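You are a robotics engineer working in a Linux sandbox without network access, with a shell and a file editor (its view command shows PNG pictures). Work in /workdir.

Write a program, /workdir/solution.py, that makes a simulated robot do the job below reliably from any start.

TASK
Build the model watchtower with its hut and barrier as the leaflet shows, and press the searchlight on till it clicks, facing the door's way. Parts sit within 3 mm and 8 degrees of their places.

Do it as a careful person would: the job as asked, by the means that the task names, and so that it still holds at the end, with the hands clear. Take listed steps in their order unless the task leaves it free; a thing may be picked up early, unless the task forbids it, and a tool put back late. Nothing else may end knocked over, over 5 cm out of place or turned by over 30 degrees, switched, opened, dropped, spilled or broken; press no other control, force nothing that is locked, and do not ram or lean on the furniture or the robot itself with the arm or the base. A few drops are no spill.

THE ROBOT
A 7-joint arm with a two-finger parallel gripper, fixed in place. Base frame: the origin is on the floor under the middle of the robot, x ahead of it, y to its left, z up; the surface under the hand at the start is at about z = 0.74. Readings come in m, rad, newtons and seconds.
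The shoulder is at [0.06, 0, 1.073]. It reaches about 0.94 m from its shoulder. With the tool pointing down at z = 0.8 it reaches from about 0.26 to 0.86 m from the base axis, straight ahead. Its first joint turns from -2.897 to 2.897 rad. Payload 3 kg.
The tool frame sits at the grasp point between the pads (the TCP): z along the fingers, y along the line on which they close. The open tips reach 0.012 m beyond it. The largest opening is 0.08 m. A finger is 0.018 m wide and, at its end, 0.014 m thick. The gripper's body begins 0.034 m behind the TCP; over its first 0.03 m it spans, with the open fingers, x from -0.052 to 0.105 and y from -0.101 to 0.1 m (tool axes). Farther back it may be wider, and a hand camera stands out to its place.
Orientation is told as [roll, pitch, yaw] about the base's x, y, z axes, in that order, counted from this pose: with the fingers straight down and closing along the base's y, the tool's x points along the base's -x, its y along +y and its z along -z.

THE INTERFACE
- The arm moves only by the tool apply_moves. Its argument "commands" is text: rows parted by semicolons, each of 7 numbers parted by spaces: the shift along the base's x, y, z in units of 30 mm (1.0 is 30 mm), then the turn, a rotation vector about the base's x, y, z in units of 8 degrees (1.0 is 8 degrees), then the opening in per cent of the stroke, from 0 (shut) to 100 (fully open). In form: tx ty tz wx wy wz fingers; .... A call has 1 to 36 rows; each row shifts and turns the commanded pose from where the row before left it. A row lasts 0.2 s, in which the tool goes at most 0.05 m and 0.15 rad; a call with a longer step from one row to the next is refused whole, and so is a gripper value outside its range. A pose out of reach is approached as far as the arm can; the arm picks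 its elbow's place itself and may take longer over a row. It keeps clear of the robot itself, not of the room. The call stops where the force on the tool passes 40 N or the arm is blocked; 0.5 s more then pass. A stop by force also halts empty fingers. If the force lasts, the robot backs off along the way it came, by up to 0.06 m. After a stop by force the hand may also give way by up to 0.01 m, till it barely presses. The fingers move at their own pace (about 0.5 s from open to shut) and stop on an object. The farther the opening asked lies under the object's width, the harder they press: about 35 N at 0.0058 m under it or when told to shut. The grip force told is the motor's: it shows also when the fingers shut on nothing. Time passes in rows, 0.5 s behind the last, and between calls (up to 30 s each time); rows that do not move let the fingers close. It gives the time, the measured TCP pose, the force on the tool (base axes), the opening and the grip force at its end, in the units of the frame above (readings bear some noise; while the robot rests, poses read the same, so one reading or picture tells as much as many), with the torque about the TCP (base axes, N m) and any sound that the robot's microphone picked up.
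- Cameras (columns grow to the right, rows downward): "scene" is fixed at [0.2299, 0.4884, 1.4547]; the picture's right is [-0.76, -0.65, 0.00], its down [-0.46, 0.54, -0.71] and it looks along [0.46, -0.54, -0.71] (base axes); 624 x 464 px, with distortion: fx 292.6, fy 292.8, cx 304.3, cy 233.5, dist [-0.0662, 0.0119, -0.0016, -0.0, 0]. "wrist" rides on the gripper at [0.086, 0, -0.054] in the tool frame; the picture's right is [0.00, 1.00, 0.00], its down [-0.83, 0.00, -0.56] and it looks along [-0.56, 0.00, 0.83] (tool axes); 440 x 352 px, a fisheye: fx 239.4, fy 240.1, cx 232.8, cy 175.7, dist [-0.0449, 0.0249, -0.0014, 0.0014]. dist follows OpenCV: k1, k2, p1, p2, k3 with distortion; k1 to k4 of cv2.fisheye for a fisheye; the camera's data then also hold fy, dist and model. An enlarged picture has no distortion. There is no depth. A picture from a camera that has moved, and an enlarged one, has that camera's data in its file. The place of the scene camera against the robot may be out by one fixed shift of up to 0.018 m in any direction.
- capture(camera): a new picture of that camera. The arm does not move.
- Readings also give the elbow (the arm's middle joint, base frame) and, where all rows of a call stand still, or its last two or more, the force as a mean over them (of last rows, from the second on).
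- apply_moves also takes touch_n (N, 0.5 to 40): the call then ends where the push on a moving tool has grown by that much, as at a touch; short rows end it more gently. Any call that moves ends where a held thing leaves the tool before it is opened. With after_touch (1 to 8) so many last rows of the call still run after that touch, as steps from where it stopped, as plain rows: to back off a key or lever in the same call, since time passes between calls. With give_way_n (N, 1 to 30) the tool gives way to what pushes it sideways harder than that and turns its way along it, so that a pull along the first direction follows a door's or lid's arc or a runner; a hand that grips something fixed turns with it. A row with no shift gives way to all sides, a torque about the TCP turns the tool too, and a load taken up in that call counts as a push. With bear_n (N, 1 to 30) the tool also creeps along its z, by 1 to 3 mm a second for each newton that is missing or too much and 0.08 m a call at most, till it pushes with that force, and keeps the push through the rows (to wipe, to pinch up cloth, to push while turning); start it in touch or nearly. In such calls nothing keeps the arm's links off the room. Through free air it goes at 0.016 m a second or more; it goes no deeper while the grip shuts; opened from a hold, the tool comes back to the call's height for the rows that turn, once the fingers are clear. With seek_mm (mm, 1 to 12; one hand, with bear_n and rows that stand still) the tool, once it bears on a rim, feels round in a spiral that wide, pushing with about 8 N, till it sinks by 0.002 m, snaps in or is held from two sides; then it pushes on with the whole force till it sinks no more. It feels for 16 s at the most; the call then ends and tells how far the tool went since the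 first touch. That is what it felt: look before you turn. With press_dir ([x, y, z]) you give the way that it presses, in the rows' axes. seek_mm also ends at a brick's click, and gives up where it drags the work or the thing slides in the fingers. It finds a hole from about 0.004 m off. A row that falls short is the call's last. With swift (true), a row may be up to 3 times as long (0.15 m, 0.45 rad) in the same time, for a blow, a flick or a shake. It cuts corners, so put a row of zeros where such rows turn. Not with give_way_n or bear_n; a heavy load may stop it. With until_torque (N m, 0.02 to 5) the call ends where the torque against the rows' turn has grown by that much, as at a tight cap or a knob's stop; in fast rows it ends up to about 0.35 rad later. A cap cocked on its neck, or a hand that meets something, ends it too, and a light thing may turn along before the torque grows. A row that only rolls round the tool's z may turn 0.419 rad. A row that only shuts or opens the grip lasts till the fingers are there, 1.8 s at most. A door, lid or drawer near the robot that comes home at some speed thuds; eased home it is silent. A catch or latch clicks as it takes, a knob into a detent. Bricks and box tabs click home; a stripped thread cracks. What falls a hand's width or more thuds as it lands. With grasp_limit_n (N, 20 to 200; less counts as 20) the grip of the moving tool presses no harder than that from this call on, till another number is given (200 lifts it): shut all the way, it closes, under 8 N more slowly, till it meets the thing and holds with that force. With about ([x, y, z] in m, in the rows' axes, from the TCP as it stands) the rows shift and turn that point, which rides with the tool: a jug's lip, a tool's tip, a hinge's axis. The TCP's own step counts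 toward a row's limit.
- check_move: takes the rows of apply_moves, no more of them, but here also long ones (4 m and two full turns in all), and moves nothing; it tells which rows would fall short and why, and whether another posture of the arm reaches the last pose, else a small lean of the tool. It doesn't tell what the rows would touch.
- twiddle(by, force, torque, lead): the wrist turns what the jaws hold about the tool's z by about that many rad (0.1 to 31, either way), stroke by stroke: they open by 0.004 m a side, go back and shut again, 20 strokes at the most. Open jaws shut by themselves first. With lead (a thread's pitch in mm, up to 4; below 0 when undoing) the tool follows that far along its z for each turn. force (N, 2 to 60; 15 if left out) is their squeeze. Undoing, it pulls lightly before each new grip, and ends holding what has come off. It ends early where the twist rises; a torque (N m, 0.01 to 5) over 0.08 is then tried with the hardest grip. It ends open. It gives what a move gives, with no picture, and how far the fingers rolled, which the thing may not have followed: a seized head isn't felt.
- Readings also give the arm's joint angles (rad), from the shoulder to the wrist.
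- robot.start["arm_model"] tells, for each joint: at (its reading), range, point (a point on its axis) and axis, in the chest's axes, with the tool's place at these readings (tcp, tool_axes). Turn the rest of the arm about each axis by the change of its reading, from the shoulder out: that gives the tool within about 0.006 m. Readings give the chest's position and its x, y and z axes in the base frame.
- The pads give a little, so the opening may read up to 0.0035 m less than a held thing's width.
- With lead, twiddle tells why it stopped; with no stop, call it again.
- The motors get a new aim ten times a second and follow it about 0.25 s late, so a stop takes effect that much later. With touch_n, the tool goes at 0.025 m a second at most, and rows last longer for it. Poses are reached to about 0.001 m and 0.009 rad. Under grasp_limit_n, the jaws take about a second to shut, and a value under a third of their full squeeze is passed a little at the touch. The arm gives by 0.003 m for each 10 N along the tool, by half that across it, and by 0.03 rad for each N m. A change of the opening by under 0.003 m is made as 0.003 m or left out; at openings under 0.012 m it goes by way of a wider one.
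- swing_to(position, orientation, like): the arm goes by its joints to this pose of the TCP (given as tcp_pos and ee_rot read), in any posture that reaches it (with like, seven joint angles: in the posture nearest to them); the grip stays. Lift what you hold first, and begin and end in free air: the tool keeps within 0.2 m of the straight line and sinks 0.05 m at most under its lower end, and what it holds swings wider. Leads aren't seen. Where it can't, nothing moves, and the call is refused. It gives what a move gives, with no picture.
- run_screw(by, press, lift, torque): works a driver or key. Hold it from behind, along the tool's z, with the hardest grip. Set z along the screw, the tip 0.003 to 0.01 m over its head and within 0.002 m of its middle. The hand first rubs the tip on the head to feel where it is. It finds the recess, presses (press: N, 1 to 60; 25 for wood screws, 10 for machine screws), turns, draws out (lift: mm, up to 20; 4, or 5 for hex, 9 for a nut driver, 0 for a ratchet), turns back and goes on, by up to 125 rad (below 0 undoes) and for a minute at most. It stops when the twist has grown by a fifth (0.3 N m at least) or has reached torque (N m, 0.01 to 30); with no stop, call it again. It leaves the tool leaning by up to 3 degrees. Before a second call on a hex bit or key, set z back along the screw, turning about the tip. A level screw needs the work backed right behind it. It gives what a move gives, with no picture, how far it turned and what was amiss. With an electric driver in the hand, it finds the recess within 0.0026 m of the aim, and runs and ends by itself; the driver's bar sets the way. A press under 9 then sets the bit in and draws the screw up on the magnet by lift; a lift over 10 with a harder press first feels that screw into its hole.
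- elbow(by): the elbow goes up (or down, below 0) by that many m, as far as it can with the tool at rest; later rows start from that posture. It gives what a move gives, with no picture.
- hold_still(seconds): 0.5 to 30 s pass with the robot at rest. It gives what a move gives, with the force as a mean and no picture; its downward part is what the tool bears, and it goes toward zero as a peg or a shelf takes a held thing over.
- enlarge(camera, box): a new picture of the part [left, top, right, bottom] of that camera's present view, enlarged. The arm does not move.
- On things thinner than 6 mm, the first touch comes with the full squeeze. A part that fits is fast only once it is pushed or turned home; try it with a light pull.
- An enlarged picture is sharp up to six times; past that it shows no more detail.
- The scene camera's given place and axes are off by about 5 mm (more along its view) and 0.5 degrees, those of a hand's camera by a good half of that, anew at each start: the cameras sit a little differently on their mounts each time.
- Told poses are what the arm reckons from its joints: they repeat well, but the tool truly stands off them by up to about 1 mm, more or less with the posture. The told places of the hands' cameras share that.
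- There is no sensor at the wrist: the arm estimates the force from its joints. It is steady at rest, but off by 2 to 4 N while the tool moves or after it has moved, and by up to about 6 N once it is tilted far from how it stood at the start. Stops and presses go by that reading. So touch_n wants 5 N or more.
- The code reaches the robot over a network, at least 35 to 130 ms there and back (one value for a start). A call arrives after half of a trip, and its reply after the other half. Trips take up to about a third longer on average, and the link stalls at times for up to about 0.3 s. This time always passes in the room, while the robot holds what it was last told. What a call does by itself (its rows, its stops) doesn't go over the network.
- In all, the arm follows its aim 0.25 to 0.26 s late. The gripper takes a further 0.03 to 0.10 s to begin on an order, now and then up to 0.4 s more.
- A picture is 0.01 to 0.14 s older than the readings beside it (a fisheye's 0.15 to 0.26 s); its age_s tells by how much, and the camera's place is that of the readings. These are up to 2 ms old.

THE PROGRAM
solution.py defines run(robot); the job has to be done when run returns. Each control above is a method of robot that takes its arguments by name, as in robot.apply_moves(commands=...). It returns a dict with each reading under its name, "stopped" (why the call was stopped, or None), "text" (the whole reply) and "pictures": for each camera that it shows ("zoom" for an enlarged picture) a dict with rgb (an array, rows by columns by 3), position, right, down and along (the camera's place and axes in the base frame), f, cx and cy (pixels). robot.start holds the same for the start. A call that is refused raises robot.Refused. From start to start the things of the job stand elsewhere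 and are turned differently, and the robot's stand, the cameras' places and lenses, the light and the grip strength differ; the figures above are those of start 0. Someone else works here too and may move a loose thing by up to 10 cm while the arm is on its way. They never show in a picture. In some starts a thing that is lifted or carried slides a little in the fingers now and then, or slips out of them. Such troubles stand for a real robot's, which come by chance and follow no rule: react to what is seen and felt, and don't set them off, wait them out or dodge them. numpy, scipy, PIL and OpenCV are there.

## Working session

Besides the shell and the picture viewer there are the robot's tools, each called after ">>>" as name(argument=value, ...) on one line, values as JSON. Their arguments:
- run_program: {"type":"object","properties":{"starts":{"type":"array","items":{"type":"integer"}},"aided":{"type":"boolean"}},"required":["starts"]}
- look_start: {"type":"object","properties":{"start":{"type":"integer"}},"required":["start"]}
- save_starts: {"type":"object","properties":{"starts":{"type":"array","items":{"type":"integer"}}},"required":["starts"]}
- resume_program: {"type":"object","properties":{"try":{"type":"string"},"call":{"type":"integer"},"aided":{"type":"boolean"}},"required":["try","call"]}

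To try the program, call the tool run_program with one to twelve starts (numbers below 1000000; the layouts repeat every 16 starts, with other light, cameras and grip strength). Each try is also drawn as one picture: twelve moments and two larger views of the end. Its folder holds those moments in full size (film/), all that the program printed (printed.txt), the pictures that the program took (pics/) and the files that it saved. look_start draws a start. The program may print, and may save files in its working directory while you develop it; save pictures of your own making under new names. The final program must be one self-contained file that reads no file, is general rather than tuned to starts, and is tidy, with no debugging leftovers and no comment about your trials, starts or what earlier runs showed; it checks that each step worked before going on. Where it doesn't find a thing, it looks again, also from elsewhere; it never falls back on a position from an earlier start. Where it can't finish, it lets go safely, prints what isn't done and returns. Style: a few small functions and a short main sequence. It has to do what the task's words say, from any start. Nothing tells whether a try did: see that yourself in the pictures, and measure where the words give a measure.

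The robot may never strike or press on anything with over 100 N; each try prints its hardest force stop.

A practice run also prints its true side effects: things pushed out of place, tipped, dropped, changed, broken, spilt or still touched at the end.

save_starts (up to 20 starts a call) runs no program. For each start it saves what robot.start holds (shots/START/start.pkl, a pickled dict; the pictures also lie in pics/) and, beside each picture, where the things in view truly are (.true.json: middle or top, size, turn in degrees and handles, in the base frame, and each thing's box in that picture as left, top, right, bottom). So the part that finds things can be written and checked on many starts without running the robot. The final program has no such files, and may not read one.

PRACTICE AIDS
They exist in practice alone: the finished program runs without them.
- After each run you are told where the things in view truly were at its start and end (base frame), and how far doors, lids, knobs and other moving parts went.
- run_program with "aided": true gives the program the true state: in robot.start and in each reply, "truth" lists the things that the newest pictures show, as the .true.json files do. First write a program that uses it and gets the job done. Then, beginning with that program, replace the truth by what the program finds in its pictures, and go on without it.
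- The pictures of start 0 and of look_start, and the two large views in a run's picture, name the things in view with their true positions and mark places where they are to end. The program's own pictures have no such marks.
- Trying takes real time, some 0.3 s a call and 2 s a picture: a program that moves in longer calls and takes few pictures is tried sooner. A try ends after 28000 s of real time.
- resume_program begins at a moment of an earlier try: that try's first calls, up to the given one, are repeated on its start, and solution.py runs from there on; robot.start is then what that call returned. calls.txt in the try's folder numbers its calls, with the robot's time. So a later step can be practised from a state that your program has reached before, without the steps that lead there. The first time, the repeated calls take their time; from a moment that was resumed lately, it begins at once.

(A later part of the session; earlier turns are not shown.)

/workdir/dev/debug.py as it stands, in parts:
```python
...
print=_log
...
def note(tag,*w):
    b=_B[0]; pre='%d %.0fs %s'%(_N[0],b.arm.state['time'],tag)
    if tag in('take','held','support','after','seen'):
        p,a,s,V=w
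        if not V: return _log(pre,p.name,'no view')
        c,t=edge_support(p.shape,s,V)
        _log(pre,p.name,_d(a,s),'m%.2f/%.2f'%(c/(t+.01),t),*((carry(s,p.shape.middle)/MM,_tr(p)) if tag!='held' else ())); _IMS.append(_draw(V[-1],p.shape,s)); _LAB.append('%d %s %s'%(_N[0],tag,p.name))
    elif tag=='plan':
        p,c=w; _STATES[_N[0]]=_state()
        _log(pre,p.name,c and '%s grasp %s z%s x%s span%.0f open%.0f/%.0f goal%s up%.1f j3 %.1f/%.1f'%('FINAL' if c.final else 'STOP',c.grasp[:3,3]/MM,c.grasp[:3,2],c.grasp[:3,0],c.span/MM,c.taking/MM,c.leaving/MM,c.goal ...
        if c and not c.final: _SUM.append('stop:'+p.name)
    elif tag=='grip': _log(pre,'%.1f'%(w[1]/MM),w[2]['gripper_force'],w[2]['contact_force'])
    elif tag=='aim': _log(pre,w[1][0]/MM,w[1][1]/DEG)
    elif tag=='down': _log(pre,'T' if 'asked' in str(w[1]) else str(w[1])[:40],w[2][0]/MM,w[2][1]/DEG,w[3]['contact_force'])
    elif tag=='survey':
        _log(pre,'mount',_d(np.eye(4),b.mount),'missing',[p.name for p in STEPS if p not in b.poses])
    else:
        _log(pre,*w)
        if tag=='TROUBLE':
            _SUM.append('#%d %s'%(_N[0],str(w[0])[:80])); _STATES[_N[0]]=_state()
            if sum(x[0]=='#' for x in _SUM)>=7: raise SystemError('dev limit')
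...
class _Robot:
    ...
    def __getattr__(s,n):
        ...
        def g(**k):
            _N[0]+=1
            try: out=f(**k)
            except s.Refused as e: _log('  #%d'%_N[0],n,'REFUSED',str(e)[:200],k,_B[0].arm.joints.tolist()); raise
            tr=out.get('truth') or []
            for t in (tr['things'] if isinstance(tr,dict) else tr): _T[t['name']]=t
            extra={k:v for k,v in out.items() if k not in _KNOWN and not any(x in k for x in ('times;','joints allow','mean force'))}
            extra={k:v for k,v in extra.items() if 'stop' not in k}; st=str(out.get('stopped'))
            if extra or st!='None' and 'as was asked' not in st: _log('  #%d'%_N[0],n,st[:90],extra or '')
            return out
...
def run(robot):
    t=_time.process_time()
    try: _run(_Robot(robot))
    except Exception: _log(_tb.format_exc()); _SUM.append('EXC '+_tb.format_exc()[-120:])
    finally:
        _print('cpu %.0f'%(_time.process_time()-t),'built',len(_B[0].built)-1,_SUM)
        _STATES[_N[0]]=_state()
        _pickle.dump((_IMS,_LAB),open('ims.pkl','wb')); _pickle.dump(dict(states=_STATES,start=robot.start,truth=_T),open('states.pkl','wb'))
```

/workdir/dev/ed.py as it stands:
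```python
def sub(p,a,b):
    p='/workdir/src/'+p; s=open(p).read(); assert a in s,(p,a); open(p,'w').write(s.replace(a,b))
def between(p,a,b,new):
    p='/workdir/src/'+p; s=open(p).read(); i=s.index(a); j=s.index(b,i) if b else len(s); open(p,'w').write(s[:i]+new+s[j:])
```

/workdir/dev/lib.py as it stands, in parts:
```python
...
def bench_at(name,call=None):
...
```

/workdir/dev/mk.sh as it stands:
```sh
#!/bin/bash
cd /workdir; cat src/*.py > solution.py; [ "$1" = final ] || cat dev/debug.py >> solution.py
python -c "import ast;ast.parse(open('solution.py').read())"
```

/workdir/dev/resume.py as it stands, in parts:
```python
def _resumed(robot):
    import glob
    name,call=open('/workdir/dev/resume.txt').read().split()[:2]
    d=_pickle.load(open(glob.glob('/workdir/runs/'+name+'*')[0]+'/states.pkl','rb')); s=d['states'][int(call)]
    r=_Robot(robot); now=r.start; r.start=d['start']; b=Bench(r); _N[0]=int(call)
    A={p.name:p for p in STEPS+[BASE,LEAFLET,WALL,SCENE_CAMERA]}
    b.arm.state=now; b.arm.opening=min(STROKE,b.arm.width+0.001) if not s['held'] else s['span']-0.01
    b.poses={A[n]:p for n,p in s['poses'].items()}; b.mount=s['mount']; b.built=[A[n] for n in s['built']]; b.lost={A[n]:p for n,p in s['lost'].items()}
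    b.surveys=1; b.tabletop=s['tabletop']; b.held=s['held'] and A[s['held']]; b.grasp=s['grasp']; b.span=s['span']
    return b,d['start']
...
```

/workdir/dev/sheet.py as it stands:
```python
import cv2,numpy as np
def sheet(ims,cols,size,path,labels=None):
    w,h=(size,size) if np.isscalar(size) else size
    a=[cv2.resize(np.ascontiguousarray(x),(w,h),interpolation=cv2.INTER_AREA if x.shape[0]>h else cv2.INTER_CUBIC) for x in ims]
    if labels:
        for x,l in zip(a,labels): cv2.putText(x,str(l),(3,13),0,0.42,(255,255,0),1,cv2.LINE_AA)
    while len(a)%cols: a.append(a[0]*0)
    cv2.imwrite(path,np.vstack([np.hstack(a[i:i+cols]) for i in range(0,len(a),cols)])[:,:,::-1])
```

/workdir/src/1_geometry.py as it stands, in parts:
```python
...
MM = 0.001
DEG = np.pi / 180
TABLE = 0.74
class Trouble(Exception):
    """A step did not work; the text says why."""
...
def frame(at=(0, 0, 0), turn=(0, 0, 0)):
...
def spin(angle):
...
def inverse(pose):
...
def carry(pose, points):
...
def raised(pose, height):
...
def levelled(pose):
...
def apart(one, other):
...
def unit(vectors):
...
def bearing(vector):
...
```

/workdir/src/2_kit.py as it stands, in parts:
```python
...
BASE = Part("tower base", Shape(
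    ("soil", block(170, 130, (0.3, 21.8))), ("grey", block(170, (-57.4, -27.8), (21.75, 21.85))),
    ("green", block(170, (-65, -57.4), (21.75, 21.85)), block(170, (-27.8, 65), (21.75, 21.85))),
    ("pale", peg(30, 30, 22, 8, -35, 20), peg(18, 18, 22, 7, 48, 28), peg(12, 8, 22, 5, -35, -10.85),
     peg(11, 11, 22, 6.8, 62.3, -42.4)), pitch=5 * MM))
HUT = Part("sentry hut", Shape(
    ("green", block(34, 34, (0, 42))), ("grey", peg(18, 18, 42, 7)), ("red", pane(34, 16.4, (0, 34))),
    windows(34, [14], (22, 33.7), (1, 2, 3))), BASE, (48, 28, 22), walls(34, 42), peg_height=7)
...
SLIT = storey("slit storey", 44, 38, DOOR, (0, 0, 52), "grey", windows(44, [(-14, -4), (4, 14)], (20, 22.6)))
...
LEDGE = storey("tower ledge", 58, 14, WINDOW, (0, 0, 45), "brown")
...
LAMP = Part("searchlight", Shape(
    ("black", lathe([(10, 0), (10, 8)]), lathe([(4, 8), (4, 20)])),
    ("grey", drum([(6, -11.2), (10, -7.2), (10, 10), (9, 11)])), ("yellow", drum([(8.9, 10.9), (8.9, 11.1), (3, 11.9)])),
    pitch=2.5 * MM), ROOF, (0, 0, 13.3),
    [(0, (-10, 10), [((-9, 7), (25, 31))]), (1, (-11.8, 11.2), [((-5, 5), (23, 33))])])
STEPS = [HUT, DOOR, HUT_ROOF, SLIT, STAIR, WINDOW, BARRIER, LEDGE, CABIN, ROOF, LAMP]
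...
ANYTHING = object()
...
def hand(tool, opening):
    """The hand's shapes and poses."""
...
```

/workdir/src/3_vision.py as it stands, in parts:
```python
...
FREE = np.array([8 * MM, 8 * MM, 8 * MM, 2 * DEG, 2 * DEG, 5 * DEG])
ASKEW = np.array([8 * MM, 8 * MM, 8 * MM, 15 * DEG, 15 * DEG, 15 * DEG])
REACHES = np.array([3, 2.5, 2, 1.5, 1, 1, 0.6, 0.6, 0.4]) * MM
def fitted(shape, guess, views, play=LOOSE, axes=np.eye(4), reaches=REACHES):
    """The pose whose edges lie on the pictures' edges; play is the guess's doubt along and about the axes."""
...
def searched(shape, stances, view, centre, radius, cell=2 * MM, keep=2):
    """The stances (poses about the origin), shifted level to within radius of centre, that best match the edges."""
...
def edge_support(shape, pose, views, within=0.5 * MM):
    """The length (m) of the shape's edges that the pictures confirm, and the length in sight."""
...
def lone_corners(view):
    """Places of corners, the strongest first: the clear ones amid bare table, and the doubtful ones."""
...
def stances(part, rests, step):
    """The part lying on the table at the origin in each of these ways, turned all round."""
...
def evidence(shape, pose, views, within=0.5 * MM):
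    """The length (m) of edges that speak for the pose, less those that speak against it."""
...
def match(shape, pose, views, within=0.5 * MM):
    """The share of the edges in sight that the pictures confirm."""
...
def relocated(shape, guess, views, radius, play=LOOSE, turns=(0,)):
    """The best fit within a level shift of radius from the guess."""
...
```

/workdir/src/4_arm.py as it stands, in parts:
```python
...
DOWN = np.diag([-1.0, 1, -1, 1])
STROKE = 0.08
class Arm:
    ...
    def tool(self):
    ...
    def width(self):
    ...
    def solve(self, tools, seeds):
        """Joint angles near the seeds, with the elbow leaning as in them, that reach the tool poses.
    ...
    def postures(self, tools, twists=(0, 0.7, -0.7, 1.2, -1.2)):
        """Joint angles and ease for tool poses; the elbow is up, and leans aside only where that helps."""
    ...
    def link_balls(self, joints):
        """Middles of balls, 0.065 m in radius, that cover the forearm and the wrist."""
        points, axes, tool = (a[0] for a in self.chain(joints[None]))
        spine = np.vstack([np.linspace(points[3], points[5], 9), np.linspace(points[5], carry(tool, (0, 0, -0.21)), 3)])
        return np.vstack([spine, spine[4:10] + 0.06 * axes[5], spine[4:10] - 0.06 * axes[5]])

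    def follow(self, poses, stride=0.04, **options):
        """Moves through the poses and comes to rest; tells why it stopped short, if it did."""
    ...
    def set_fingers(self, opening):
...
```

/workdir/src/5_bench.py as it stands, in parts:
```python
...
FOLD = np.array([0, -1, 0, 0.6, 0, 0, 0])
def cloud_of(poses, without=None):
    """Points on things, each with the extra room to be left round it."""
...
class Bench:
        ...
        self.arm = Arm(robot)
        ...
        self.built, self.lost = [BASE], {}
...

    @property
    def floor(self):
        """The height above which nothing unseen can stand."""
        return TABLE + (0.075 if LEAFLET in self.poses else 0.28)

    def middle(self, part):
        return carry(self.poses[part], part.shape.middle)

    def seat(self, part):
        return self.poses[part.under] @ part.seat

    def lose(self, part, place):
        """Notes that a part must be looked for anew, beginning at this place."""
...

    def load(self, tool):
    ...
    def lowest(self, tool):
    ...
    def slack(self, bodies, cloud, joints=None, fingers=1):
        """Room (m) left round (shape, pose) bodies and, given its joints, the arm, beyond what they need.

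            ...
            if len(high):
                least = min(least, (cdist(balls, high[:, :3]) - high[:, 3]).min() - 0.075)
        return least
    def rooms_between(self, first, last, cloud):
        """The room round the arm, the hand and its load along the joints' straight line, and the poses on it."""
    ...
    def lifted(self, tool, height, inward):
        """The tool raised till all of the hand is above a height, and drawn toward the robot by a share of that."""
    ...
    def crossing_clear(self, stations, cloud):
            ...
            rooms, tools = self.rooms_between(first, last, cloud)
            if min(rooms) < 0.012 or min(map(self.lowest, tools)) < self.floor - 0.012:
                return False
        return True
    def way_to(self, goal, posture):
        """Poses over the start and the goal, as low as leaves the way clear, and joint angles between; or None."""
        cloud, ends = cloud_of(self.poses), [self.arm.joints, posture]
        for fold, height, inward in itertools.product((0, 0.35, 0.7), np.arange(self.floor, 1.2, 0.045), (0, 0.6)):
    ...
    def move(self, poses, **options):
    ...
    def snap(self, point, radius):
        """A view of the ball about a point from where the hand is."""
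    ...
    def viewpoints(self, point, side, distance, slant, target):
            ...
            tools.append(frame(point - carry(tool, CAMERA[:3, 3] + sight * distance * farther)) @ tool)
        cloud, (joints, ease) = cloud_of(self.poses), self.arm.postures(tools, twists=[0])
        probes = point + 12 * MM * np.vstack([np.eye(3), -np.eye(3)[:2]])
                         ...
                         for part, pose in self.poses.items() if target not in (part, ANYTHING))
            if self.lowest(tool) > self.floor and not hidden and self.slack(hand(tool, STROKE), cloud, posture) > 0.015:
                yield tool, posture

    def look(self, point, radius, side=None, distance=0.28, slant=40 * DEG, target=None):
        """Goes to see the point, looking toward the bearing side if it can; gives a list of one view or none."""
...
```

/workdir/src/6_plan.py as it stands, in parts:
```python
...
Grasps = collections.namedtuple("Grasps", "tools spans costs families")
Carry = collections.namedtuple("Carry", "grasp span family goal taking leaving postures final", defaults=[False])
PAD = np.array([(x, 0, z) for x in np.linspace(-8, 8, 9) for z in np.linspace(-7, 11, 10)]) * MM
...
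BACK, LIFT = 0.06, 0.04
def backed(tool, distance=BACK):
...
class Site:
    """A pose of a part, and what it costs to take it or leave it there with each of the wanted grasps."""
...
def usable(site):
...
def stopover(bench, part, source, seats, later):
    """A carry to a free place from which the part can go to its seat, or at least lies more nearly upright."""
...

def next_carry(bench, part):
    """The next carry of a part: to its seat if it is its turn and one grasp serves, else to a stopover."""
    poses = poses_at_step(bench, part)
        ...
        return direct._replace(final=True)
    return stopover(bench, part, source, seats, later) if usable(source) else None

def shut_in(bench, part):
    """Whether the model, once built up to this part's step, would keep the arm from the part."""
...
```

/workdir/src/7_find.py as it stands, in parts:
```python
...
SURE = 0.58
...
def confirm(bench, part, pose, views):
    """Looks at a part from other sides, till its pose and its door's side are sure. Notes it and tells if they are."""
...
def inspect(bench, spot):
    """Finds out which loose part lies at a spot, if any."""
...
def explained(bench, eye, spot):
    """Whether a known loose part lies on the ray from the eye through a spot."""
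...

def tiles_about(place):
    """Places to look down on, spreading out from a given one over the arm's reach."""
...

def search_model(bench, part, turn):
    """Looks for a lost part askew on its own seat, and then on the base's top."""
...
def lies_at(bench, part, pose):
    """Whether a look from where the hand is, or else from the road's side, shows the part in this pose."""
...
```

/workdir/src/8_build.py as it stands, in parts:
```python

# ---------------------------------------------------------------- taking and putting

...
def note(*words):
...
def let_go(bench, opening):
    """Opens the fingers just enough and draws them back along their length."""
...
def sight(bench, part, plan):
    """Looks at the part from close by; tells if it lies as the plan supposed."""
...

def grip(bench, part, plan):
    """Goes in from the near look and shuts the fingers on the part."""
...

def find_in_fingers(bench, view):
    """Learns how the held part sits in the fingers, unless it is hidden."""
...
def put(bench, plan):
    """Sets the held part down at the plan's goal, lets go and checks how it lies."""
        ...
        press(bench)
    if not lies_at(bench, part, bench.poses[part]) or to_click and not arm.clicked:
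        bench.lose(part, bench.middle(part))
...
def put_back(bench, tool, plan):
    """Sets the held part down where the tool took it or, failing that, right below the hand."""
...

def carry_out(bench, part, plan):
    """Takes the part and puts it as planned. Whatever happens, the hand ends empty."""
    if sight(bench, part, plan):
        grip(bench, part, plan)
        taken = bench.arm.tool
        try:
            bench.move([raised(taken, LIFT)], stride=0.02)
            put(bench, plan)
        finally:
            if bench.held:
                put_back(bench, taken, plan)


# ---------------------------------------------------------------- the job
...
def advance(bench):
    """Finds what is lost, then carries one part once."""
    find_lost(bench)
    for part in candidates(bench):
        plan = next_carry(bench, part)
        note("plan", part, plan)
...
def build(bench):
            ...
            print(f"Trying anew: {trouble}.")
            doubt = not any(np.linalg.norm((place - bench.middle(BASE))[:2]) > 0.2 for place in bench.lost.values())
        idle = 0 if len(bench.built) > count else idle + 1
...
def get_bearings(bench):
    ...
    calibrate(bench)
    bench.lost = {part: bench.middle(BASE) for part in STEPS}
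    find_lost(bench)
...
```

```bash
cd /workdir && cat > tmp/e.py <<'EOF'
import sys; sys.path.insert(0,'/workdir/dev')
from ed import *
# arm links
sub('4_arm.py','''balls, 0.065 m in radius, that cover the forearm and the wrist."""''','''balls, 0.06 m in radius, that cover the forearm, its bulge and the wrist."""''')
sub('4_arm.py','''np.vstack([spine, spine[4:10] + 0.06 * axes[5], spine[4:10] - 0.06 * axes[5]])''','''np.vstack([spine, spine[4:9] + 0.04 * axes[5], spine[5:9] + 0.08 * axes[5]])''')
sub('5_bench.py','.min() - 0.075)','.min() - 0.068)')
# ghosts
sub('5_bench.py','''    def middle(self, part):''','''    @property
    def obstacles(self):
        """The poses of things to keep clear of. Till it is found, a part that got lost may sit askew on its seat."""
        model = {part: self.poses[part] for part in self.built if part in self.poses}
        for part in STEPS:
            if self.surveys and part not in self.poses and part is not self.held and part.under in model:
                model[part] = raised(model[part.under] @ part.seat, part.peg_height)
        return self.poses | model

    def middle(self, part):''')
sub('5_bench.py','cloud, ends = cloud_of(self.poses), [','cloud, ends = cloud_of(self.obstacles), [')
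sub('5_bench.py','cloud, (joints, ease) = cloud_of(self.poses), self','cloud, (joints, ease) = cloud_of(self.obstacles), self')
sub('5_bench.py','''            if self.lowest(tool) > self.floor and not hidden and self.slack(hand(tool, STROKE), cloud, posture) > 0.015:
''','''            roomy = self.lowest(tool) > self.floor and np.hypot(*tool[:2, 3]) > 0.32
            if roomy and not hidden and self.slack(hand(tool, STROKE), cloud, posture) > 0.015:
''')
sub('5_bench.py','''            if min(rooms) < 0.012 or min(map(self.lowest, tools)) < self.floor - 0.012:
''','''            low, near = min(map(self.lowest, tools)), np.hypot(*tools[:, :2, 3].T).min()
            if min(rooms) < 0.012 or low < self.floor - 0.012 or near < 0.22:
''')
# tiles
between('7_find.py','def tiles_about','def search_model','''def tiles_about(bench, place):
    """Places to look down on: a given one, then others all round the base."""
    base = bench.middle(BASE)
    tiles = [carry(spin(bearing(base) + step * 0.28 / reach), (reach, 0, TABLE + 0.01))
             for reach in (0.5, 0.78) for step in range(-2, 3)]
    tiles = [tile for tile in tiles if np.linalg.norm(tile - base) < 0.62]
    return [np.r_[place[:2], TABLE + 0.01]] + sorted(tiles, key=lambda tile: np.linalg.norm(tile - place))


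def spots_on(bench, tiles, turn):
    """Eyes and the spots they see where a part may lie, tile by tile; the doubtful ones come last."""
    later = []
    for tile in tiles:
        for view in bench.look(tile, 0.21, bearing(tile) + turn, 0.4, 18 * DEG + abs(turn) / 8, ANYTHING):
            likely, doubtful = lone_corners(view)
            later += [(view.eye, spot) for spot in doubtful]
            yield from ((view.eye, spot) for spot in likely)
    yield from sorted(later, key=lambda seen: np.linalg.norm(seen[1] - tiles[0]))[:len(tiles) + 2]


def survey(bench, tiles, turn):
    """Searches tiles of the table, with views turned so far, till all parts are known."""
    tried = []
    for eye, spot in spots_on(bench, tiles, turn):
        if all(np.linalg.norm(spot - other) > 0.02 for other in tried) and not explained(bench, eye, spot):
            tried.append(spot)
            inspect(bench, spot)
            if all(part in bench.poses for part in STEPS):
                return


''')
between('7_find.py','def search_model',None,'''def near_model(bench, place):
    return (np.abs(carry(inverse(bench.poses[BASE]), place)[:2]) < [0.125, 0.105]).all()


def search_model(bench, part, turn):
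    """Looks for a lost part askew on its own seat, and then on the base's top."""
    sites = [(bench.seat(part), part.rests[:1], 0.02)] if part.under in bench.built else []
    sites.append((raised(bench.poses[BASE], 22 * MM - part.peg_height), part.rests, 0.1))
    for site, rests, radius in sites:
        place = raised(site, part.peg_height)[:3, 3]
        for view in bench.look(place, radius + 0.04, bearing(place) + turn, 0.3, 35 * DEG, ANYTHING):
            lying = [raised(stance, place[2] - TABLE) for stance in stances(part, rests, 8 * DEG)]
            found = [fitted(part.shape, pose, [view], ASKEW, reaches=np.r_[2 * REACHES[:4], REACHES])
                     for pose in searched(part.shape, lying, view, place, radius, 3 * MM, 8)]
            pose = max(found, key=lambda pose: evidence(part.shape, pose, [view]))
            note("seen", part, pose, pose, [view])
            if evidence(part.shape, pose, [view]) > 0.02 and confirm(bench, part, pose, [view]):
                return


def find_lost(bench):
    """Looks for the parts whose poses are not known: where they were, on the model, all over, and from other sides."""
    for turn in np.array([0, 80, -80]) * DEG:
        for part, place in list(bench.lost.items()):
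            tiles = tiles_about(bench, place)
            if part not in bench.poses and bench.surveys:
                survey(bench, tiles[:1], turn)
                tiles = tiles[1:]
                if part not in bench.poses and near_model(bench, place):
                    search_model(bench, part, turn)
            if part not in bench.poses:
                survey(bench, tiles, turn)
                bench.surveys += 1
                break
    bench.lost = {part: place for part, place in bench.lost.items() if part not in bench.poses}


def astray(bench, part):
    """Whether looks, from where the hand is and then from the road's side, show that a part is not where it is noted."""
    pose, place, radius = bench.poses[part], bench.middle(part), part.shape.radius + 0.025
    views, verdict = [bench.snap(place, radius)], False
    for turn in (0, 70, -70, None):
        seen = fitted(part.shape, pose, views, FREE)
        note("after", part, pose, seen, views)
        gap, twist = apart(seen, pose)
        if evidence(part.shape, seen, views) > 0.02 and gap < 4 * MM and twist < 5 * DEG:
            return False
        if turn is not None:
            views += bench.look(place, radius, bearing(bench.poses[BASE][:, 1]) + turn * DEG, 0.22, 50 * DEG, part)
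    return len(views) > 1 and edge_support(part.shape, pose, views)[1] > 0.15


def review(bench):
    """Finds the base anew and checks the topmost parts on it; those off their seats count as lost."""
    place = bench.middle(BASE)
    views = bench.look(place + (0, 0, 0.04), 0.2, bearing(bench.poses[BASE][:, 1]), 0.42, 40 * DEG, ANYTHING)
    if views:
        seen = relocated(BASE.shape, bench.poses[BASE], views, 0.11, turns=np.arange(-30, 31, 3) * DEG)
        note("seen", BASE, bench.poses[BASE], seen, views)
        if match(BASE.shape, seen, views) > SURE and apart(seen, bench.poses[BASE])[0] > 4 * MM:
            bench.poses[BASE] = levelled(raised(seen, TABLE - seen[2, 3]))
            for part in bench.built[1:]:
                bench.poses[part] = bench.seat(part)
    for part in bench.built[:0:-1]:
        if all(other.under is not part for other in bench.built) and astray(bench, part):
            bench.built.remove(part)
            bench.lose(part, bench.middle(part))
'''.replace("views, verdict = [bench.snap(place, radius)], False","views = [bench.snap(place, radius)]"))
sub('8_build.py','if not lies_at(bench, part, bench.poses[part]) or','if astray(bench, part) or')
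sub('8_build.py','''            doubt = not any(np.linalg.norm((place - bench.middle(BASE))[:2]) > 0.2 for place in bench.lost.values())''','''            doubt = all(near_model(bench, place) for place in bench.lost.values())''')
sub('8_build.py','''    find_lost(bench)
    note("survey", bench)''','''    find_lost(bench)
    bench.tabletop = [bench.middle(part)[:2] for part in STEPS + [BASE] if part in bench.poses]
    note("survey", bench)''')
EOF
python tmp/e.py; grep -n "cloud_of(bench.poses\|dict(bench.poses)" src/*.py
```

```text
src/6_plan.py:110:    poses = dict(bench.poses)
src/6_plan.py:140:    now, upright = cloud_of(bench.poses, part), source.pose[2, 2]
src/6_plan.py:165:    later, source = cloud_of(poses, part), Site(bench, part, bench.poses[part], cloud_of(bench.poses, part))
src/8_build.py:83:    if bench.slack(hand(plan.goal @ bench.grasp, plan.leaving), cloud_of(bench.poses)) < -3 * MM:
```

```bash
cd /workdir && cat > tmp/e.py <<'EOF'
import sys; sys.path.insert(0,'/workdir/dev')
from ed import *
between('7_find.py','def tiles_about','def near_model','''def tiles_about(bench, place):
    """Places to look down on: a given one, then others all round the base."""
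    base = bench.middle(BASE)
    tiles = [carry(spin(bearing(base) + step * 0.28 / reach), (reach, 0, TABLE + 0.01))
             for reach in (0.5, 0.78) for step in range(-2, 3)]
    tiles = [tile for tile in tiles if np.linalg.norm(tile - base) < 0.62]
    return [np.r_[place[:2], TABLE + 0.01]] + sorted(tiles, key=lambda tile: np.linalg.norm(tile - place))


def spots_about(bench, place, turn):
    """Eyes and the spots they see where a part may lie, tile by tile; the doubtful ones come last."""
    later = []
    for tile in tiles_about(bench, place):
        for view in bench.look(tile, 0.21, bearing(tile) + turn, 0.4, 18 * DEG + abs(turn) / 8, ANYTHING):
            likely, doubtful = lone_corners(view)
            later += [(view.eye, spot) for spot in doubtful]
            yield from ((view.eye, spot) for spot in likely)
    yield from sorted(later, key=lambda seen: np.linalg.norm(seen[1] - place))[:12]


def survey(bench, place, turn):
    """Searches the table from a place outward, with views turned so far, till all parts are known."""
    tried = []
    for eye, spot in spots_about(bench, place, turn):
        if all(np.linalg.norm(spot - other) > 0.02 for other in tried) and not explained(bench, eye, spot):
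            tried.append(spot)
            inspect(bench, spot)
            if all(part in bench.poses for part in STEPS):
                break
    bench.surveys += 1


''')
between('7_find.py','def find_lost','def astray','''def find_lost(bench):
    """Looks for the parts whose poses are not known, on the table and on the model, from one side after another."""
    for turn in np.array([0, 80, -80]) * DEG:
        if bench.lost:
            survey(bench, next(iter(bench.lost.values())), turn)
        for part, place in bench.lost.items():
            if part not in bench.poses and near_model(bench, place):
                search_model(bench, part, turn)
        bench.lost = {part: place for part, place in bench.lost.items() if part not in bench.poses}


''')
sub('8_build.py','''    bench.lost = {part: bench.middle(BASE) for part in STEPS}''','''    bench.lost = {part: bench.middle(BASE) - 0.16 * unit(bench.middle(BASE) * [1, 1, 0]) for part in STEPS}''')
sub('6_plan.py','poses = dict(bench.poses)','poses = bench.obstacles')
sub('6_plan.py','cloud_of(bench.poses, part), source','cloud_of(bench.obstacles, part), source')
sub('6_plan.py','bench.poses[part], cloud_of(bench.poses, part))','bench.poses[part], cloud_of(bench.obstacles, part))')
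sub('6_plan.py','''"grasp span family goal taking leaving postures final", defaults=[False])''','''"grasp span family goal taking leaving postures final dragged", defaults=[False] * 2)''')
sub('6_plan.py','''def next_carry(bench, part):
    """The next carry of a part: to its seat if it is its turn and one grasp serves, else to a stopover."""''','''def pinches(part, pose):
    """Tool poses that lean out from the robot and close on two flanks of a part, squarely or not; and the widths."""
    points, normals = carry(pose, part.shape.spots), part.shape.normals @ pose[:3, :3].T
    middle, found = carry(pose, part.shape.middle), []
    for turn, tilt, roll, short, height in itertools.product(range(-60, 61, 10), (20, 30, 40, 50), (0, np.pi),
                                                             (0, 8, 16, 24), (12, 15, 19, 24, 30, 38, 46)):
        leaning = spin(bearing(middle) + turn * DEG) @ frame((-short * MM, 0, 0), (0, -tilt * DEG, 0))
        tool = frame((*middle[:2], TABLE + height * MM)) @ leaning @ spin(roll) @ DOWN
        x, y, z = carry(inverse(tool), points).T
        between = (np.abs(x) < 9 * MM) & (np.abs(z - 2 * MM) < 9 * MM)
        hold = min(np.maximum(0, sign * normals[between] @ tool[:3, 1] - 0.8).sum() for sign in (1, -1))
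        if hold > 0.3:
            found.append((hold, tool @ frame((0, (y[between].min() + y[between].max()) / 2, 0)), np.ptp(y[between])))
    return [np.array(column) for column in zip(*sorted(found, key=lambda pinch: -pinch[0]))][1:]


def dragging(bench, part):
    """A way to pinch a part that no true grasp reaches and to drag it a little toward the robot, or None."""
    pose, cloud, others = bench.poses[part], cloud_of(bench.obstacles), cloud_of(bench.obstacles, part)
    tools, widths = pinches(part, pose)
    joints, ease = bench.arm.postures(tools)
    for number in np.flatnonzero(ease > 0.02):
        tool, opening = tools[number], min(widths[number] + 14 * MM, STROKE)
        near = (backed(tool, share * BACK / 3) for share in range(4))
        if bench.failures[part, -1 - number] or any(bench.slack(hand(at, opening), cloud, joints[number]) < 0 for at in near):
            continue
        for turn in (0, 30, -30, 60, -60):
            shifts = [frame(carry(spin(bearing(pose[:, 3]) + turn * DEG), (-way, 0, 0))) for way in (0.02, 0.04, 0.06)]
            ends = bench.arm.solve([shift @ tool for shift in shifts], joints[number])[0]
            if all(bench.slack(hand(shift @ tool, opening) + [(part.shape, raised(shift @ pose, 4 * MM))], others, end) > 0
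                   for shift, end in zip(shifts, ends)):
                return Carry(inverse(pose) @ tool, widths[number], -1 - number, shifts[-1] @ pose, opening, opening,
                             (joints[number], ends[-1]), dragged=True)
    return None


def next_carry(bench, part):
    """The next carry of a part: to its seat if it is its turn and one grasp serves, else to a stopover or nearer."""''')
sub('6_plan.py','if usable(source) else None','if usable(source) else dragging(bench, part)')
between('8_build.py','def grip(','def find_in_fingers','''def pinch(bench, part, plan):
    """Goes in from the near look and shuts the fingers; tells if nothing was in their way."""
    arm, tool = bench.arm, bench.poses[part] @ plan.grasp
    arm.set_fingers(plan.taking)
    stopped = arm.follow([backed(tool, BACK * 0.75), tool], stride=5 * MM, touch_n=10)
    if not stopped:
        arm.set_fingers(plan.span - 0.015)
    note("grip", part, arm.width - plan.span, arm.state)
    return not stopped


def drag(bench, part, plan):
    """Pulls the part over the table to the plan's goal, where it has to be found anew."""
    if pinch(bench, part, plan):
        bench.arm.follow([plan.goal @ plan.grasp], stride=5 * MM, touch_n=12)
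    bench.lose(part, bench.arm.tool[:3, 3])
    let_go(bench, plan.taking)


def grip(bench, part, plan):
    """Takes the part in the fingers and checks its width."""
    arm = bench.arm
    if not pinch(bench, part, plan) or abs(arm.width - plan.span + MM) > 3 * MM:
        bench.lose(part, bench.middle(part))
        let_go(bench, max(plan.taking, arm.width + 6 * MM))
        raise Trouble(f"the fingers did not close on the {part.name}")
    bench.held, bench.grasp, bench.span = part, inverse(bench.poses.pop(part)) @ arm.tool, plan.span


''')
between('8_build.py','def carry_out','# ------','''def carry_out(bench, part, plan):
    """Takes the part and puts it as planned. Whatever happens, the hand ends empty."""
    grip(bench, part, plan)
    taken = bench.arm.tool
    try:
        bench.move([raised(taken, LIFT)], stride=0.02)
        put(bench, plan)
    finally:
        if bench.held:
            put_back(bench, taken, plan)


''')
sub('8_build.py','''            carry_out(bench, part, plan)
''','''            if sight(bench, part, plan):
                (drag if plan.dragged else carry_out)(bench, part, plan)
''')
s=open('/workdir/dev/debug.py').read()
s=s.replace("'FINAL' if c.final else 'STOP'","'FINAL' if c.final else 'DRAG' if c.dragged else 'STOP'").replace("_SUM.append('stop:'+p.name)","_SUM.append(('drag:' if c.dragged else 'stop:')+p.name.split()[-1])")
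s=s.replace("            _N[0]+=1\n","            _N[0]+=1\n            if _N[0]>900: raise SystemError('dev calls')\n").replace("_tb.format_exc()[-120:]","_tb.format_exc().strip().splitlines()[-1][:100]").replace("str(w[0])[:80]","str(w[0])[:60]")
open('/workdir/dev/debug.py','w').write(s)
EOF
python tmp/e.py; cat > dev/q1.py <<'EOF'
from lib import *
for run,call,part in (('018_start50',140,LAMP),('018_start52',125,LEDGE),('018_start52',145,LEDGE),('018_start48',101,SLIT),('018_start49',121,HUT)):
    b=bench_at(run,call); b.surveys=1
    pose=b.poses[part]; t=time.time()
    print(run,part.name,'usable',usable(Site(b,part,pose,cloud_of(b.poses,part))),'shut in',shut_in(b,part))
    c=dragging(b,part)
    print('   ',c and ((pose@c.grasp)[:3,2:].T,c.grasp[:3,1:].T,c.span,c.goal[:3,3]-pose[:3,3],c.postures[0]),time.time()-t)
EOF
OMP_NUM_THREADS=1 python dev/q1.py
```

```text
018_start50 searchlight usable False shut in True
    (array([[ 0.32,  0.39, -0.87],
       [ 0.79,  0.46,  0.76]]), array([[ 0.  ,  0.33, -0.95],
       [-0.88,  0.45,  0.15],
       [ 0.01, -0.  ,  0.02]]), np.float64(0.04164636017442158), array([-0.06,  0.  ,  0.  ]), array([ 0.37,  1.45,  0.4 ,  0.74, -0.28,  0.51, -3.49])) 1.921734094619751
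018_start52 tower ledge usable False shut in True
    (array([[ 0.37,  0.34, -0.87],
       [ 0.26,  0.84,  0.76]]), array([[ 0.19, -0.98, -0.  ],
       [ 0.49,  0.09, -0.87],
       [-0.01, -0.  ,  0.02]]), np.float64(0.06149554112241523), array([-0.02, -0.06,  0.  ]), array([ 1.37,  1.44,  0.  ,  0.64, -0.49,  0.68, -2.19])) 1.7880423069000244
018_start52 tower ledge usable True shut in True
    (array([[ 0.37,  0.34, -0.87],
       [ 0.26,  0.84,  0.76]]), array([[ 0.19, -0.98, -0.  ],
       [ 0.49,  0.09, -0.87],
       [-0.01, -0.  ,  0.02]]), np.float64(0.06149554112241523), array([-0.02, -0.06,  0.  ]), array([ 1.37,  1.44,  0.  ,  0.64, -0.49,  0.68, -2.19])) 1.2898502349853516
018_start48 slit storey usable False shut in True
    (array([[ 0.64, -0.08, -0.77],
       [ 0.77,  0.51,  0.79]]), array([[ 0.92,  0.39, -0.  ],
       [ 0.25, -0.59, -0.77],
       [-0.  ,  0.02,  0.05]]), np.float64(0.0467743197810514), array([-0.03, -0.05,  0.  ]), array([ 0.68,  1.44, -0.  ,  0.61, -0.77,  0.73,  1.31])) 8.206409692764282
018_start49 sentry hut usable True shut in False
    (array([[ 0.62,  0.17, -0.77],
       [ 0.94, -0.08,  0.76]]), array([[-1.  , -0.02, -0.  ],
       [ 0.01, -0.64, -0.77],
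       [-0.  ,  0.01,  0.02]]), np.float64(0.034454782812987306), array([-0.03, -0.05,  0.  ]), array([-0.43,  1.61,  0.82,  0.68, -0.72,  0.41, -3.49])) 2.140458583831787
```

```bash
cd /workdir && cat > tmp/e.py <<'EOF'
import sys; sys.path.insert(0,'/workdir/dev')
from ed import *
sub('6_plan.py','''    return [np.array(column) for column in zip(*sorted(found, key=lambda pinch: -pinch[0]))][1:]''','''    return [(tool, width) for _, tool, width in sorted(found, key=lambda pinch: -pinch[0])]''')
between('6_plan.py','def dragging','def next_carry','''def dragging(bench, part):
    """A way to pinch a far part that no true grasp reaches and to drag it a little toward the robot, or None."""
    pose, cloud, others = bench.poses[part], cloud_of(bench.obstacles), cloud_of(bench.obstacles, part)
    found = pinches(part, pose) if np.hypot(*pose[:2, 3]) > 0.7 else []
    joints, ease = bench.arm.postures([tool for tool, _ in found]) if found else ([], np.zeros(0))
    for number in np.flatnonzero(ease > 0.02):
        (tool, width), posture, family = found[number], joints[number], -1 - number
        opening = min(width + 14 * MM, STROKE)
        rooms = (bench.slack(hand(backed(tool, way), opening), cloud, posture) for way in np.linspace(0, BACK, 4))
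        if bench.failures[part, family] or any(room < 0 for room in rooms):
            continue
        for turn in (0, 30, -30, 60, -60):
            shifts = [frame(carry(spin(bearing(pose[:, 3]) + turn * DEG), (-way, 0, 0))) for way in (0.02, 0.04, 0.06)]
            ends = bench.arm.solve([shift @ tool for shift in shifts], posture)[0]
            moved = [hand(shift @ tool, opening) + [(part.shape, raised(shift @ pose, 4 * MM))] for shift in shifts]
            if all(bench.slack(bodies, others, end) > 0 for bodies, end in zip(moved, ends)):
                return Carry(inverse(pose) @ tool, width, family, shifts[-1] @ pose, opening, opening,
                             (posture, ends[-1]), dragged=True)
    return None


''')
EOF
python tmp/e.py; OMP_NUM_THREADS=1 python dev/q1.py | grep -c array; dev/mk.sh
```

```text
15
```

>>> run_program(starts=[64,66,68,54], aided=true)

```text
start 64: the program ran to its end; ended at 706 s after 411 calls; force stops 0; side effects: none; picture: runs/019_start64/film.png
truly, at the start (base frame, m): tower base middle [0.659, 0.324, 0.755], turned -87.0 degrees; door storey middle [0.787, 0.382, 0.77], turned 105.0 degrees; slit storey middle [0.783, 0.498, 0.763], turned -30.0 degrees; window storey middle [0.591, 0.113, 0.766], turned -86.0 degrees; tower ledge middle [0.501, 0.142, 0.751], turned -23.0 degrees; lookout cabin middle [0.699, 0.48, 0.762], turned 34.0 degrees; railed roof middle [0.76, 0.163, 0.752], turned -86.0 degrees; door stair middle [0.583, 0.47, 0.749], turned 14.0 degrees; sentry hut middle [0.519, 0.354, 0.764], turned 60.0 degrees; pointed roof middle [0.769, 0.272, 0.751], turned 83.0 degrees; striped barrier middle [0.65, 0.121, 0.752], turned -86.0 degrees; searchlight middle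 [0.422, 0.04, 0.75], turned -114.0 degrees
truly, at the end (base frame, m): tower base middle [0.659, 0.324, 0.755], turned -87.0 degrees; door storey middle [0.678, 0.36, 0.792], turned -87.0 degrees; slit storey middle [0.678, 0.36, 0.837], turned 3.0 degrees; window storey middle [0.677, 0.36, 0.878], turned -87.0 degrees; tower ledge middle [0.678, 0.361, 0.908], turned 3.0 degrees; lookout cabin middle [0.678, 0.361, 0.933], turned 3.0 degrees; railed roof middle [0.678, 0.361, 0.959], turned -87.0 degrees; door stair middle [0.643, 0.358, 0.771], turned -87.0 degrees; sentry hut middle [0.69, 0.277, 0.786], turned -87.0 degrees; pointed roof middle [0.69, 0.277, 0.815], turned 93.0 degrees; striped barrier middle [0.619, 0.286, 0.774], turned -87.0 degrees; searchlight middle [0.677, 0.361, 0.979], turned -87.0 degrees
cpu 134 built 11 ['drag:storey', 'stop:searchlight']

start 66: the program ran to its end; ended at 1124 s after 647 calls; force stops 0; side effects: none; picture: runs/019_start66/film.png
truly, at the start (base frame, m): tower base middle [0.476, 0.517, 0.755], turned -50.0 degrees; door storey middle [0.824, 0.329, 0.77], turned -14.0 degrees; slit storey middle [0.305, 0.764, 0.763], turned 115.0 degrees; window storey middle [0.432, 0.366, 0.766], turned -159.0 degrees; tower ledge middle [0.34, 0.381, 0.751], turned 47.0 degrees; lookout cabin middle [0.243, 0.538, 0.762], turned 165.0 degrees; railed roof middle [0.524, 0.646, 0.752], turned 138.0 degrees; door stair middle [0.329, 0.51, 0.749], turned -121.0 degrees; sentry hut middle [0.387, 0.717, 0.764], turned 96.0 degrees; pointed roof middle [0.616, 0.382, 0.751], turned 111.0 degrees; striped barrier middle [0.592, 0.219, 0.752], turned 164.0 degrees; searchlight middle [0.79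, 0.463, 0.75], turned 51.0 degrees
truly, at the end (base frame, m): tower base middle [0.476, 0.517, 0.755], turned -50.0 degrees; door storey middle [0.47, 0.557, 0.792], turned -50.0 degrees; slit storey middle [0.47, 0.558, 0.837], turned 130.0 degrees; window storey middle [0.47, 0.558, 0.878], turned -141.0 degrees; tower ledge middle [0.47, 0.558, 0.908], turned 39.0 degrees; lookout cabin middle [0.47, 0.558, 0.933], turned 129.0 degrees; railed roof middle [0.47, 0.558, 0.959], turned 129.0 degrees; door stair middle [0.443, 0.535, 0.771], turned -51.0 degrees; sentry hut middle [0.529, 0.498, 0.786], turned -50.0 degrees; pointed roof middle [0.528, 0.498, 0.815], turned 130.0 degrees; striped barrier middle [0.467, 0.464, 0.774], turned -50.0 degrees; searchlight middle [0.5, 0.272, 0.75], turned 108.0 degrees
cpu 235 built 10 ['stop:roof', 'drag:searchlight', 'drag:searchlight', '#397 the tower ledge is not where it was', '#437 the lookout cabin left the fingers', 'stop:searchlight', 'stop:searchlight', '#531 there is no clear way for the arm', 'stop:searchlight', '#560 there is no clear way for the arm', 'stop:searchlight', '#589 there is no clear way for the arm', 'stop:searchlight', '#618 there is no clear way for the arm', 'stop:searchlight', '#647 there is no clear way for the arm', 'EXC SystemError: dev limit']

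start 68: the program ran to its end; ended at 94 s after 44 calls; force stops 0; side effects: none; picture: runs/019_start68/film.png
truly, at the start (base frame, m): tower base middle [0.308, 0.567, 0.755], turned -44.0 degrees; door storey middle [0.433, 0.36, 0.77], turned 74.0 degrees; slit storey middle [0.019, 0.696, 0.763], turned 137.0 degrees; window storey middle [0.592, 0.432, 0.766], turned 139.0 degrees; tower ledge middle [0.264, 0.844, 0.751], turned 122.0 degrees; lookout cabin middle [0.143, 0.615, 0.762], turned -93.0 degrees; railed roof middle [0.474, 0.584, 0.752], turned 97.0 degrees; door stair middle [0.046, 0.803, 0.749], turned 76.0 degrees; sentry hut middle [0.354, 0.765, 0.764], turned 139.0 degrees; pointed roof middle [0.393, 0.645, 0.751], turned -136.0 degrees; striped barrier middle [0.545, 0.537, 0.752], turned 37.0 degrees; searchlight middle [0.496, 0.439, 0.75], turned -151.0 degrees
truly, at the end (base frame, m): tower base middle [0.308, 0.567, 0.755], turned -44.0 degrees; door storey middle [0.433, 0.36, 0.77], turned 74.0 degrees; slit storey middle [0.019, 0.696, 0.763], turned 137.0 degrees; window storey middle [0.592, 0.432, 0.766], turned 139.0 degrees; tower ledge middle [0.264, 0.844, 0.751], turned 122.0 degrees; lookout cabin middle [0.143, 0.615, 0.762], turned -93.0 degrees; railed roof middle [0.474, 0.584, 0.752], turned 97.0 degrees; door stair middle [0.046, 0.803, 0.749], turned 76.0 degrees; sentry hut middle [0.354, 0.765, 0.764], turned 139.0 degrees; pointed roof middle [0.393, 0.645, 0.751], turned -136.0 degrees; striped barrier middle [0.545, 0.537, 0.752], turned 37.0 degrees; searchlight middle [0.496, 0.439, 0.75], turned -151.0 degrees
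cpu 37 built 0 []

start 54: the program ran to its end; ended at 886 s after 540 calls; force stops 0; side effects: none; picture: runs/019_start54/film.png
truly, at the start (base frame, m): tower base middle [0.532, 0.447, 0.755], turned 105.0 degrees; door storey middle [0.65, 0.035, 0.77], turned 173.0 degrees; slit storey middle [0.676, 0.47, 0.763], turned 56.0 degrees; window storey middle [0.659, -0.054, 0.766], turned 13.0 degrees; tower ledge middle [0.74, 0.281, 0.751], turned -62.0 degrees; lookout cabin middle [0.648, 0.635, 0.762], turned 143.0 degrees; railed roof middle [0.788, 0.055, 0.752], turned 137.0 degrees; door stair middle [0.723, 0.569, 0.749], turned -100.0 degrees; sentry hut middle [0.523, 0.591, 0.764], turned 82.0 degrees; pointed roof middle [0.709, 0.372, 0.751], turned -121.0 degrees; striped barrier middle [0.62, 0.268, 0.752], turned 146.0 degrees; searchlight middle [0.458, 0.191, 0.75], turned 177.0 degrees
truly, at the end (base frame, m): tower base middle [0.532, 0.447, 0.755], turned 105.0 degrees; door storey middle [0.522, 0.408, 0.792], turned 105.0 degrees; slit storey middle [0.522, 0.408, 0.837], turned 15.0 degrees; window storey middle [0.522, 0.408, 0.878], turned 106.0 degrees; tower ledge middle [0.522, 0.408, 0.908], turned -74.0 degrees; lookout cabin middle [0.522, 0.408, 0.933], turned 106.0 degrees; railed roof middle [0.522, 0.408, 0.959], turned -164.0 degrees; door stair middle [0.555, 0.417, 0.771], turned 105.0 degrees; sentry hut middle [0.493, 0.486, 0.786], turned 105.0 degrees; pointed roof middle [0.493, 0.486, 0.815], turned -75.0 degrees; striped barrier middle [0.564, 0.492, 0.774], turned 105.0 degrees; searchlight middle [0.523, 0.408, 0.979], turned 106.0 degrees; leaflet middle [0.929, 0.35,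 0.873], turned -90.0 degrees
cpu 147 built 11 ['stop:cabin', '#154 the lookout cabin left the fingers', 'stop:cabin', 'drag:stair', 'drag:stair', 'stop:stair', '#368 the window storey left the fingers', '#421 the tower ledge left the fingers', 'stop:searchlight']
```

```bash
cd /workdir; cat runs/019_start68/log.txt | cut -c1-200 | tail -5; echo; cut -c1-210 runs/019_start66/log.txt | grep -v " aim \|Trying" | awk '{n=$1; sub("#","",n); if ((n+0>135 && n+0<200) || (n+0>480 && n+0<565)) print}' | head -60; grep "DRAG" -A3 runs/019_start54/log.txt | cut -c1-200
```

```text
  #43 swing_to REFUSED it found no way there; nothing moved {'position': [-0.21474812725022566, 0.3011463090027323, 0.9421815116736559], 'orientation': [0.0, -0.17453292519943275, 1.2540468240270384],
  #44 apply_moves None {'out of reach, approached as far as the arm can': "row 12 (row 12: the arm would meet the robot's body; short by 0.029 m and 0.052 rad)"}
Giving up: the arm stopped: it fell short.
Not in place: sentry hut, door storey, pointed roof, slit storey, door stair, window storey, striped barrier, tower ledge, lookout cabin, railed roof, searchlight.

178 313s survey mount [0.7 1.6 2.3] [ 0.1 -0.1  0. ] missing []
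181 323s plan railed roof STOP grasp [-10.5   0.   19.5] z[ 0.3 -0.  -0.9] x[ 0.9 -0.   0.3] span58 open74/74 goal[500.1 291.2 740. ] up1.0 j3 -0.0/-0.6 cpu95
187 338s take railed roof [-0.4 -0.4  0.1] [-0.1  0.  -0. ] m0.76/0.92 [525.  645.4 751.9] T[524 646 752] y138 t0
190 344s grip -1.0 38.2 [-2.8, -0.8, 1.0]
198 358s held railed roof [ 0.5 -0.8  0.2] [-0.  -0.1 -0.1] m0.72/0.97
484 821s after railed roof [ 0.7  1.4 -0.6] [ 1.1 -0.2 -0.6] m0.76/1.02 [470.2 556.4 958.1] T[470 558 959] y129 t0
490 841s plan searchlight STOP grasp [ 7.5 -0.3 24.5] z[-1.   0.   0.2] x[-0.2  0.  -1. ] span23 open39/39 goal[519.1 271.6 750. ] up0.0 j3 -0.0/-0.0 cpu190
495 861s take searchlight [ 0.1 -0.2  0.1] [0.1 0.7 0. ] m0.87/0.24 [680.7 430.5 750.4] T[680 432 750] y50 t90
498 866s grip -0.6 38.6 [-0.7, 3.3, 0.5]
503 872s held searchlight [0.4 0.  1.2] [ 0. -1.  0.] m0.86/0.14
505 876s held searchlight [0.3 0.  0.2] [-0.  -0.6  0. ] m0.84/0.14
506 878s down T [ 0.6 -0.2  0.7] [-0.3 -0.1 -0.5] [-2.5, 0.9, 1.8]
510 882s after searchlight [ 0.1 -0.4  0.8] [-0.   0.  -0.6] m0.89/0.23 [500.2 271.  750.8] T[499 272 750] y106 t90
515 889s plan searchlight STOP grasp [ 7.5 -0.3 36.5] z[-0.6  0.  -0.8] x[ 0.8 -0.  -0.6] span23 open39/39 goal[239.8 531.4 740. ] up1.0 j3 -0.0/-0.0 cpu193
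520 897s take searchlight [-0.1 -0.2  0.1] [ 0.1  0.5 -0.5] m0.84/0.25 [500.1 271.2 750.2] T[499 272 750] y106 t90
523 902s grip -0.6 37.8 [-1.6, -1.8, -1.8]
531 920s TROUBLE there is no clear way for the arm
544 939s plan searchlight STOP grasp [ 7.5 -0.3 36.5] z[-0.6  0.  -0.8] x[ 0.8 -0.  -0.6] span23 open39/39 goal[239.8 531.4 740. ] up1.0 j3 -0.0/-0.0 cpu201
549 947s take searchlight [ 0.6 -0.1  0.1] [-0.1  0.4 -0. ] m0.83/0.25 [500.3 271.7 750.3] T[499 272 750] y106 t90
552 952s grip -0.6 38.3 [-1.3, 0.4, -0.4]
560 970s TROUBLE there is no clear way for the arm
190 336s plan door stair DRAG grasp [ 3.3  1.4 24. ] z[-0.4  0.3 -0.9] x[-0.7  0.5  0.5] span19 open33/33 goal[670.9 589.7 740. ] up1.0 j3 -0.0/-0.0 cpu82
196 350s take door stair [-0.3 -0.2 -0. ] [-0.   0.   0.3] m0.94/0.20 [722.3 567.7 749. ] T[723 569 749] y-100 t0
199 355s grip -12.4 23.1 [-1.7, 0.8, 4.3]
213 380s plan door stair DRAG grasp [-0.  -3.1 19. ] z[-0.5 -0.  -0.9] x[-0.9 -0.   0.5] span23 open37/37 goal[619. 614. 740.] up1.0 j3 -0.0/-0.0 cpu88
218 388s take door stair [-0.9 -0.  -0. ] [-0. -0. -0.] m0.91/0.23 [672.  597.4 749. ] T[673 598 749] y-132 t0
221 394s grip -0.3 33.0 [-2.3, 1.2, 0.8]
235 419s plan sentry hut FINAL grasp [ 0.   0.  30.8] z[ 0.  0. -1.] x[-1.  0.  0.] span34 open50/50 goal[492.  484.8 762. ] up1.0 j3 -0.0/-0.0 cpu95
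```

```bash
cd /workdir && cat > dev/q4.py <<'EOF'
from lib import *
b=bench_at('019_start66',515); b.surveys=1
part=LAMP; place=np.array([.2398,.5314,.74])
import __main__
def fp(bench,part): yield place
free_places=fp
plan=next_carry(b,part); print(plan.goal[:3,3],plan.postures)
tool=raised(b.poses[part]@plan.grasp,LIFT); j=b.arm.solve([tool],plan.postures[0])[0][0]
b.arm.state=dict(b.arm.state,**{'joint angles':j,'tcp_pos':tool[:3,3],'ee_rot':Rotation.from_matrix((tool@DOWN)[:3,:3]).as_euler('xyz'),'gripper_width':plan.span}); b.arm.opening=.01
b.held,b.grasp,b.span=part,plan.grasp,plan.span; b.poses.pop(part)
goal=backed(raised(plan.goal,.003)@plan.grasp); posture=b.arm.solve([goal],plan.postures[1])[0][0]
print(j,posture,tool[:3,2],goal[:3,2])
cloud,ends=cloud_of(b.obstacles),[j,posture]
for fold,height,inward in itertools.product((0,.35),np.arange(b.floor,1.2,.09),(0,.6)):
    tools=[b.lifted(t,height,inward) for t in (tool,goal)]
    st,ease=b.arm.solve(tools,ends)
    if fold: st=np.insert(st,1,(st+fold*FOLD).clip(*(b.arm.limits+[.1,-.1]).T),axis=0)
    cr=[b.rooms_between(f,l,cloud) for f,l in zip(st,st[1:])]
    legs=[b.rooms_between(l,h,cloud)[0] for l,h in zip(ends,st[[0,-1]])]
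    print(fold,'%.2f'%height,inward,ease,'room',np.array([min(c[0]) for c in cr])/MM,'low %.3f'%min(min(map(b.lowest,c[1])) for c in cr),'near %.2f'%min(np.hypot(*c[1][:,:2,3].T).min() for c in cr),np.array([(l[0],min(l)) for l in legs]).ravel()/MM)
EOF
OMP_NUM_THREADS=1 python dev/q4.py
```

```text
Traceback (most recent call last):
  File "/workdir/src/4_arm.py", line 115, in swing
    self.state = self.robot.swing_to(position=pose[:3, 3].tolist(), orientation=turned.tolist(), like=joints.tolist())
                 ^^^^^^^^^^^^^^^^^^^
AttributeError: type object 'R' has no attribute 'swing_to'

During handling of the above exception, another exception occurred:

Traceback (most recent call last):
  File "/workdir/dev/q4.py", line 7, in <module>
    plan=next_carry(b,part); print(plan.goal[:3,3],plan.postures)
  File "/workdir/src/6_plan.py", line 208, in next_carry
    return stopover(bench, part, source, seats, later) if usable(source) else dragging(bench, part)
           ~~~~~~~~^^^^^^^^^^^^^^^^^^^^^^^^^^^^^^^^^^^
  File "/workdir/src/6_plan.py", line 145, in stopover
    for place in free_places(bench, part):
                 ~~~~~~~~~~~^^^^^^^^^^^^^
  File "/workdir/src/6_plan.py", line 125, in free_places
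    for view in bench.look(tile, 0.21, distance=0.4, slant=18 * DEG, target=ANYTHING):
                ~~~~~~~~~~^^^^^^^^^^^^^^^^^^^^^^^^^^^^^^^^^^^^^^^^^^^^^^^^^^^^^^^^^^^
  File "/workdir/src/5_bench.py", line 177, in look
    self.travel(tool, posture, way)
    ~~~~~~~~~~~^^^^^^^^^^^^^^^^^^^^
  File "/workdir/src/5_bench.py", line 125, in travel
    self.check(self.arm.swing(pose, joints))
               ~~~~~~~~~~~~~~^^^^^^^^^^^^^^
  File "/workdir/src/4_arm.py", line 116, in swing
    except self.robot.Refused:
           ^^^^^^^^^^^^^^^^^^
AttributeError: type object 'R' has no attribute 'Refused'
```

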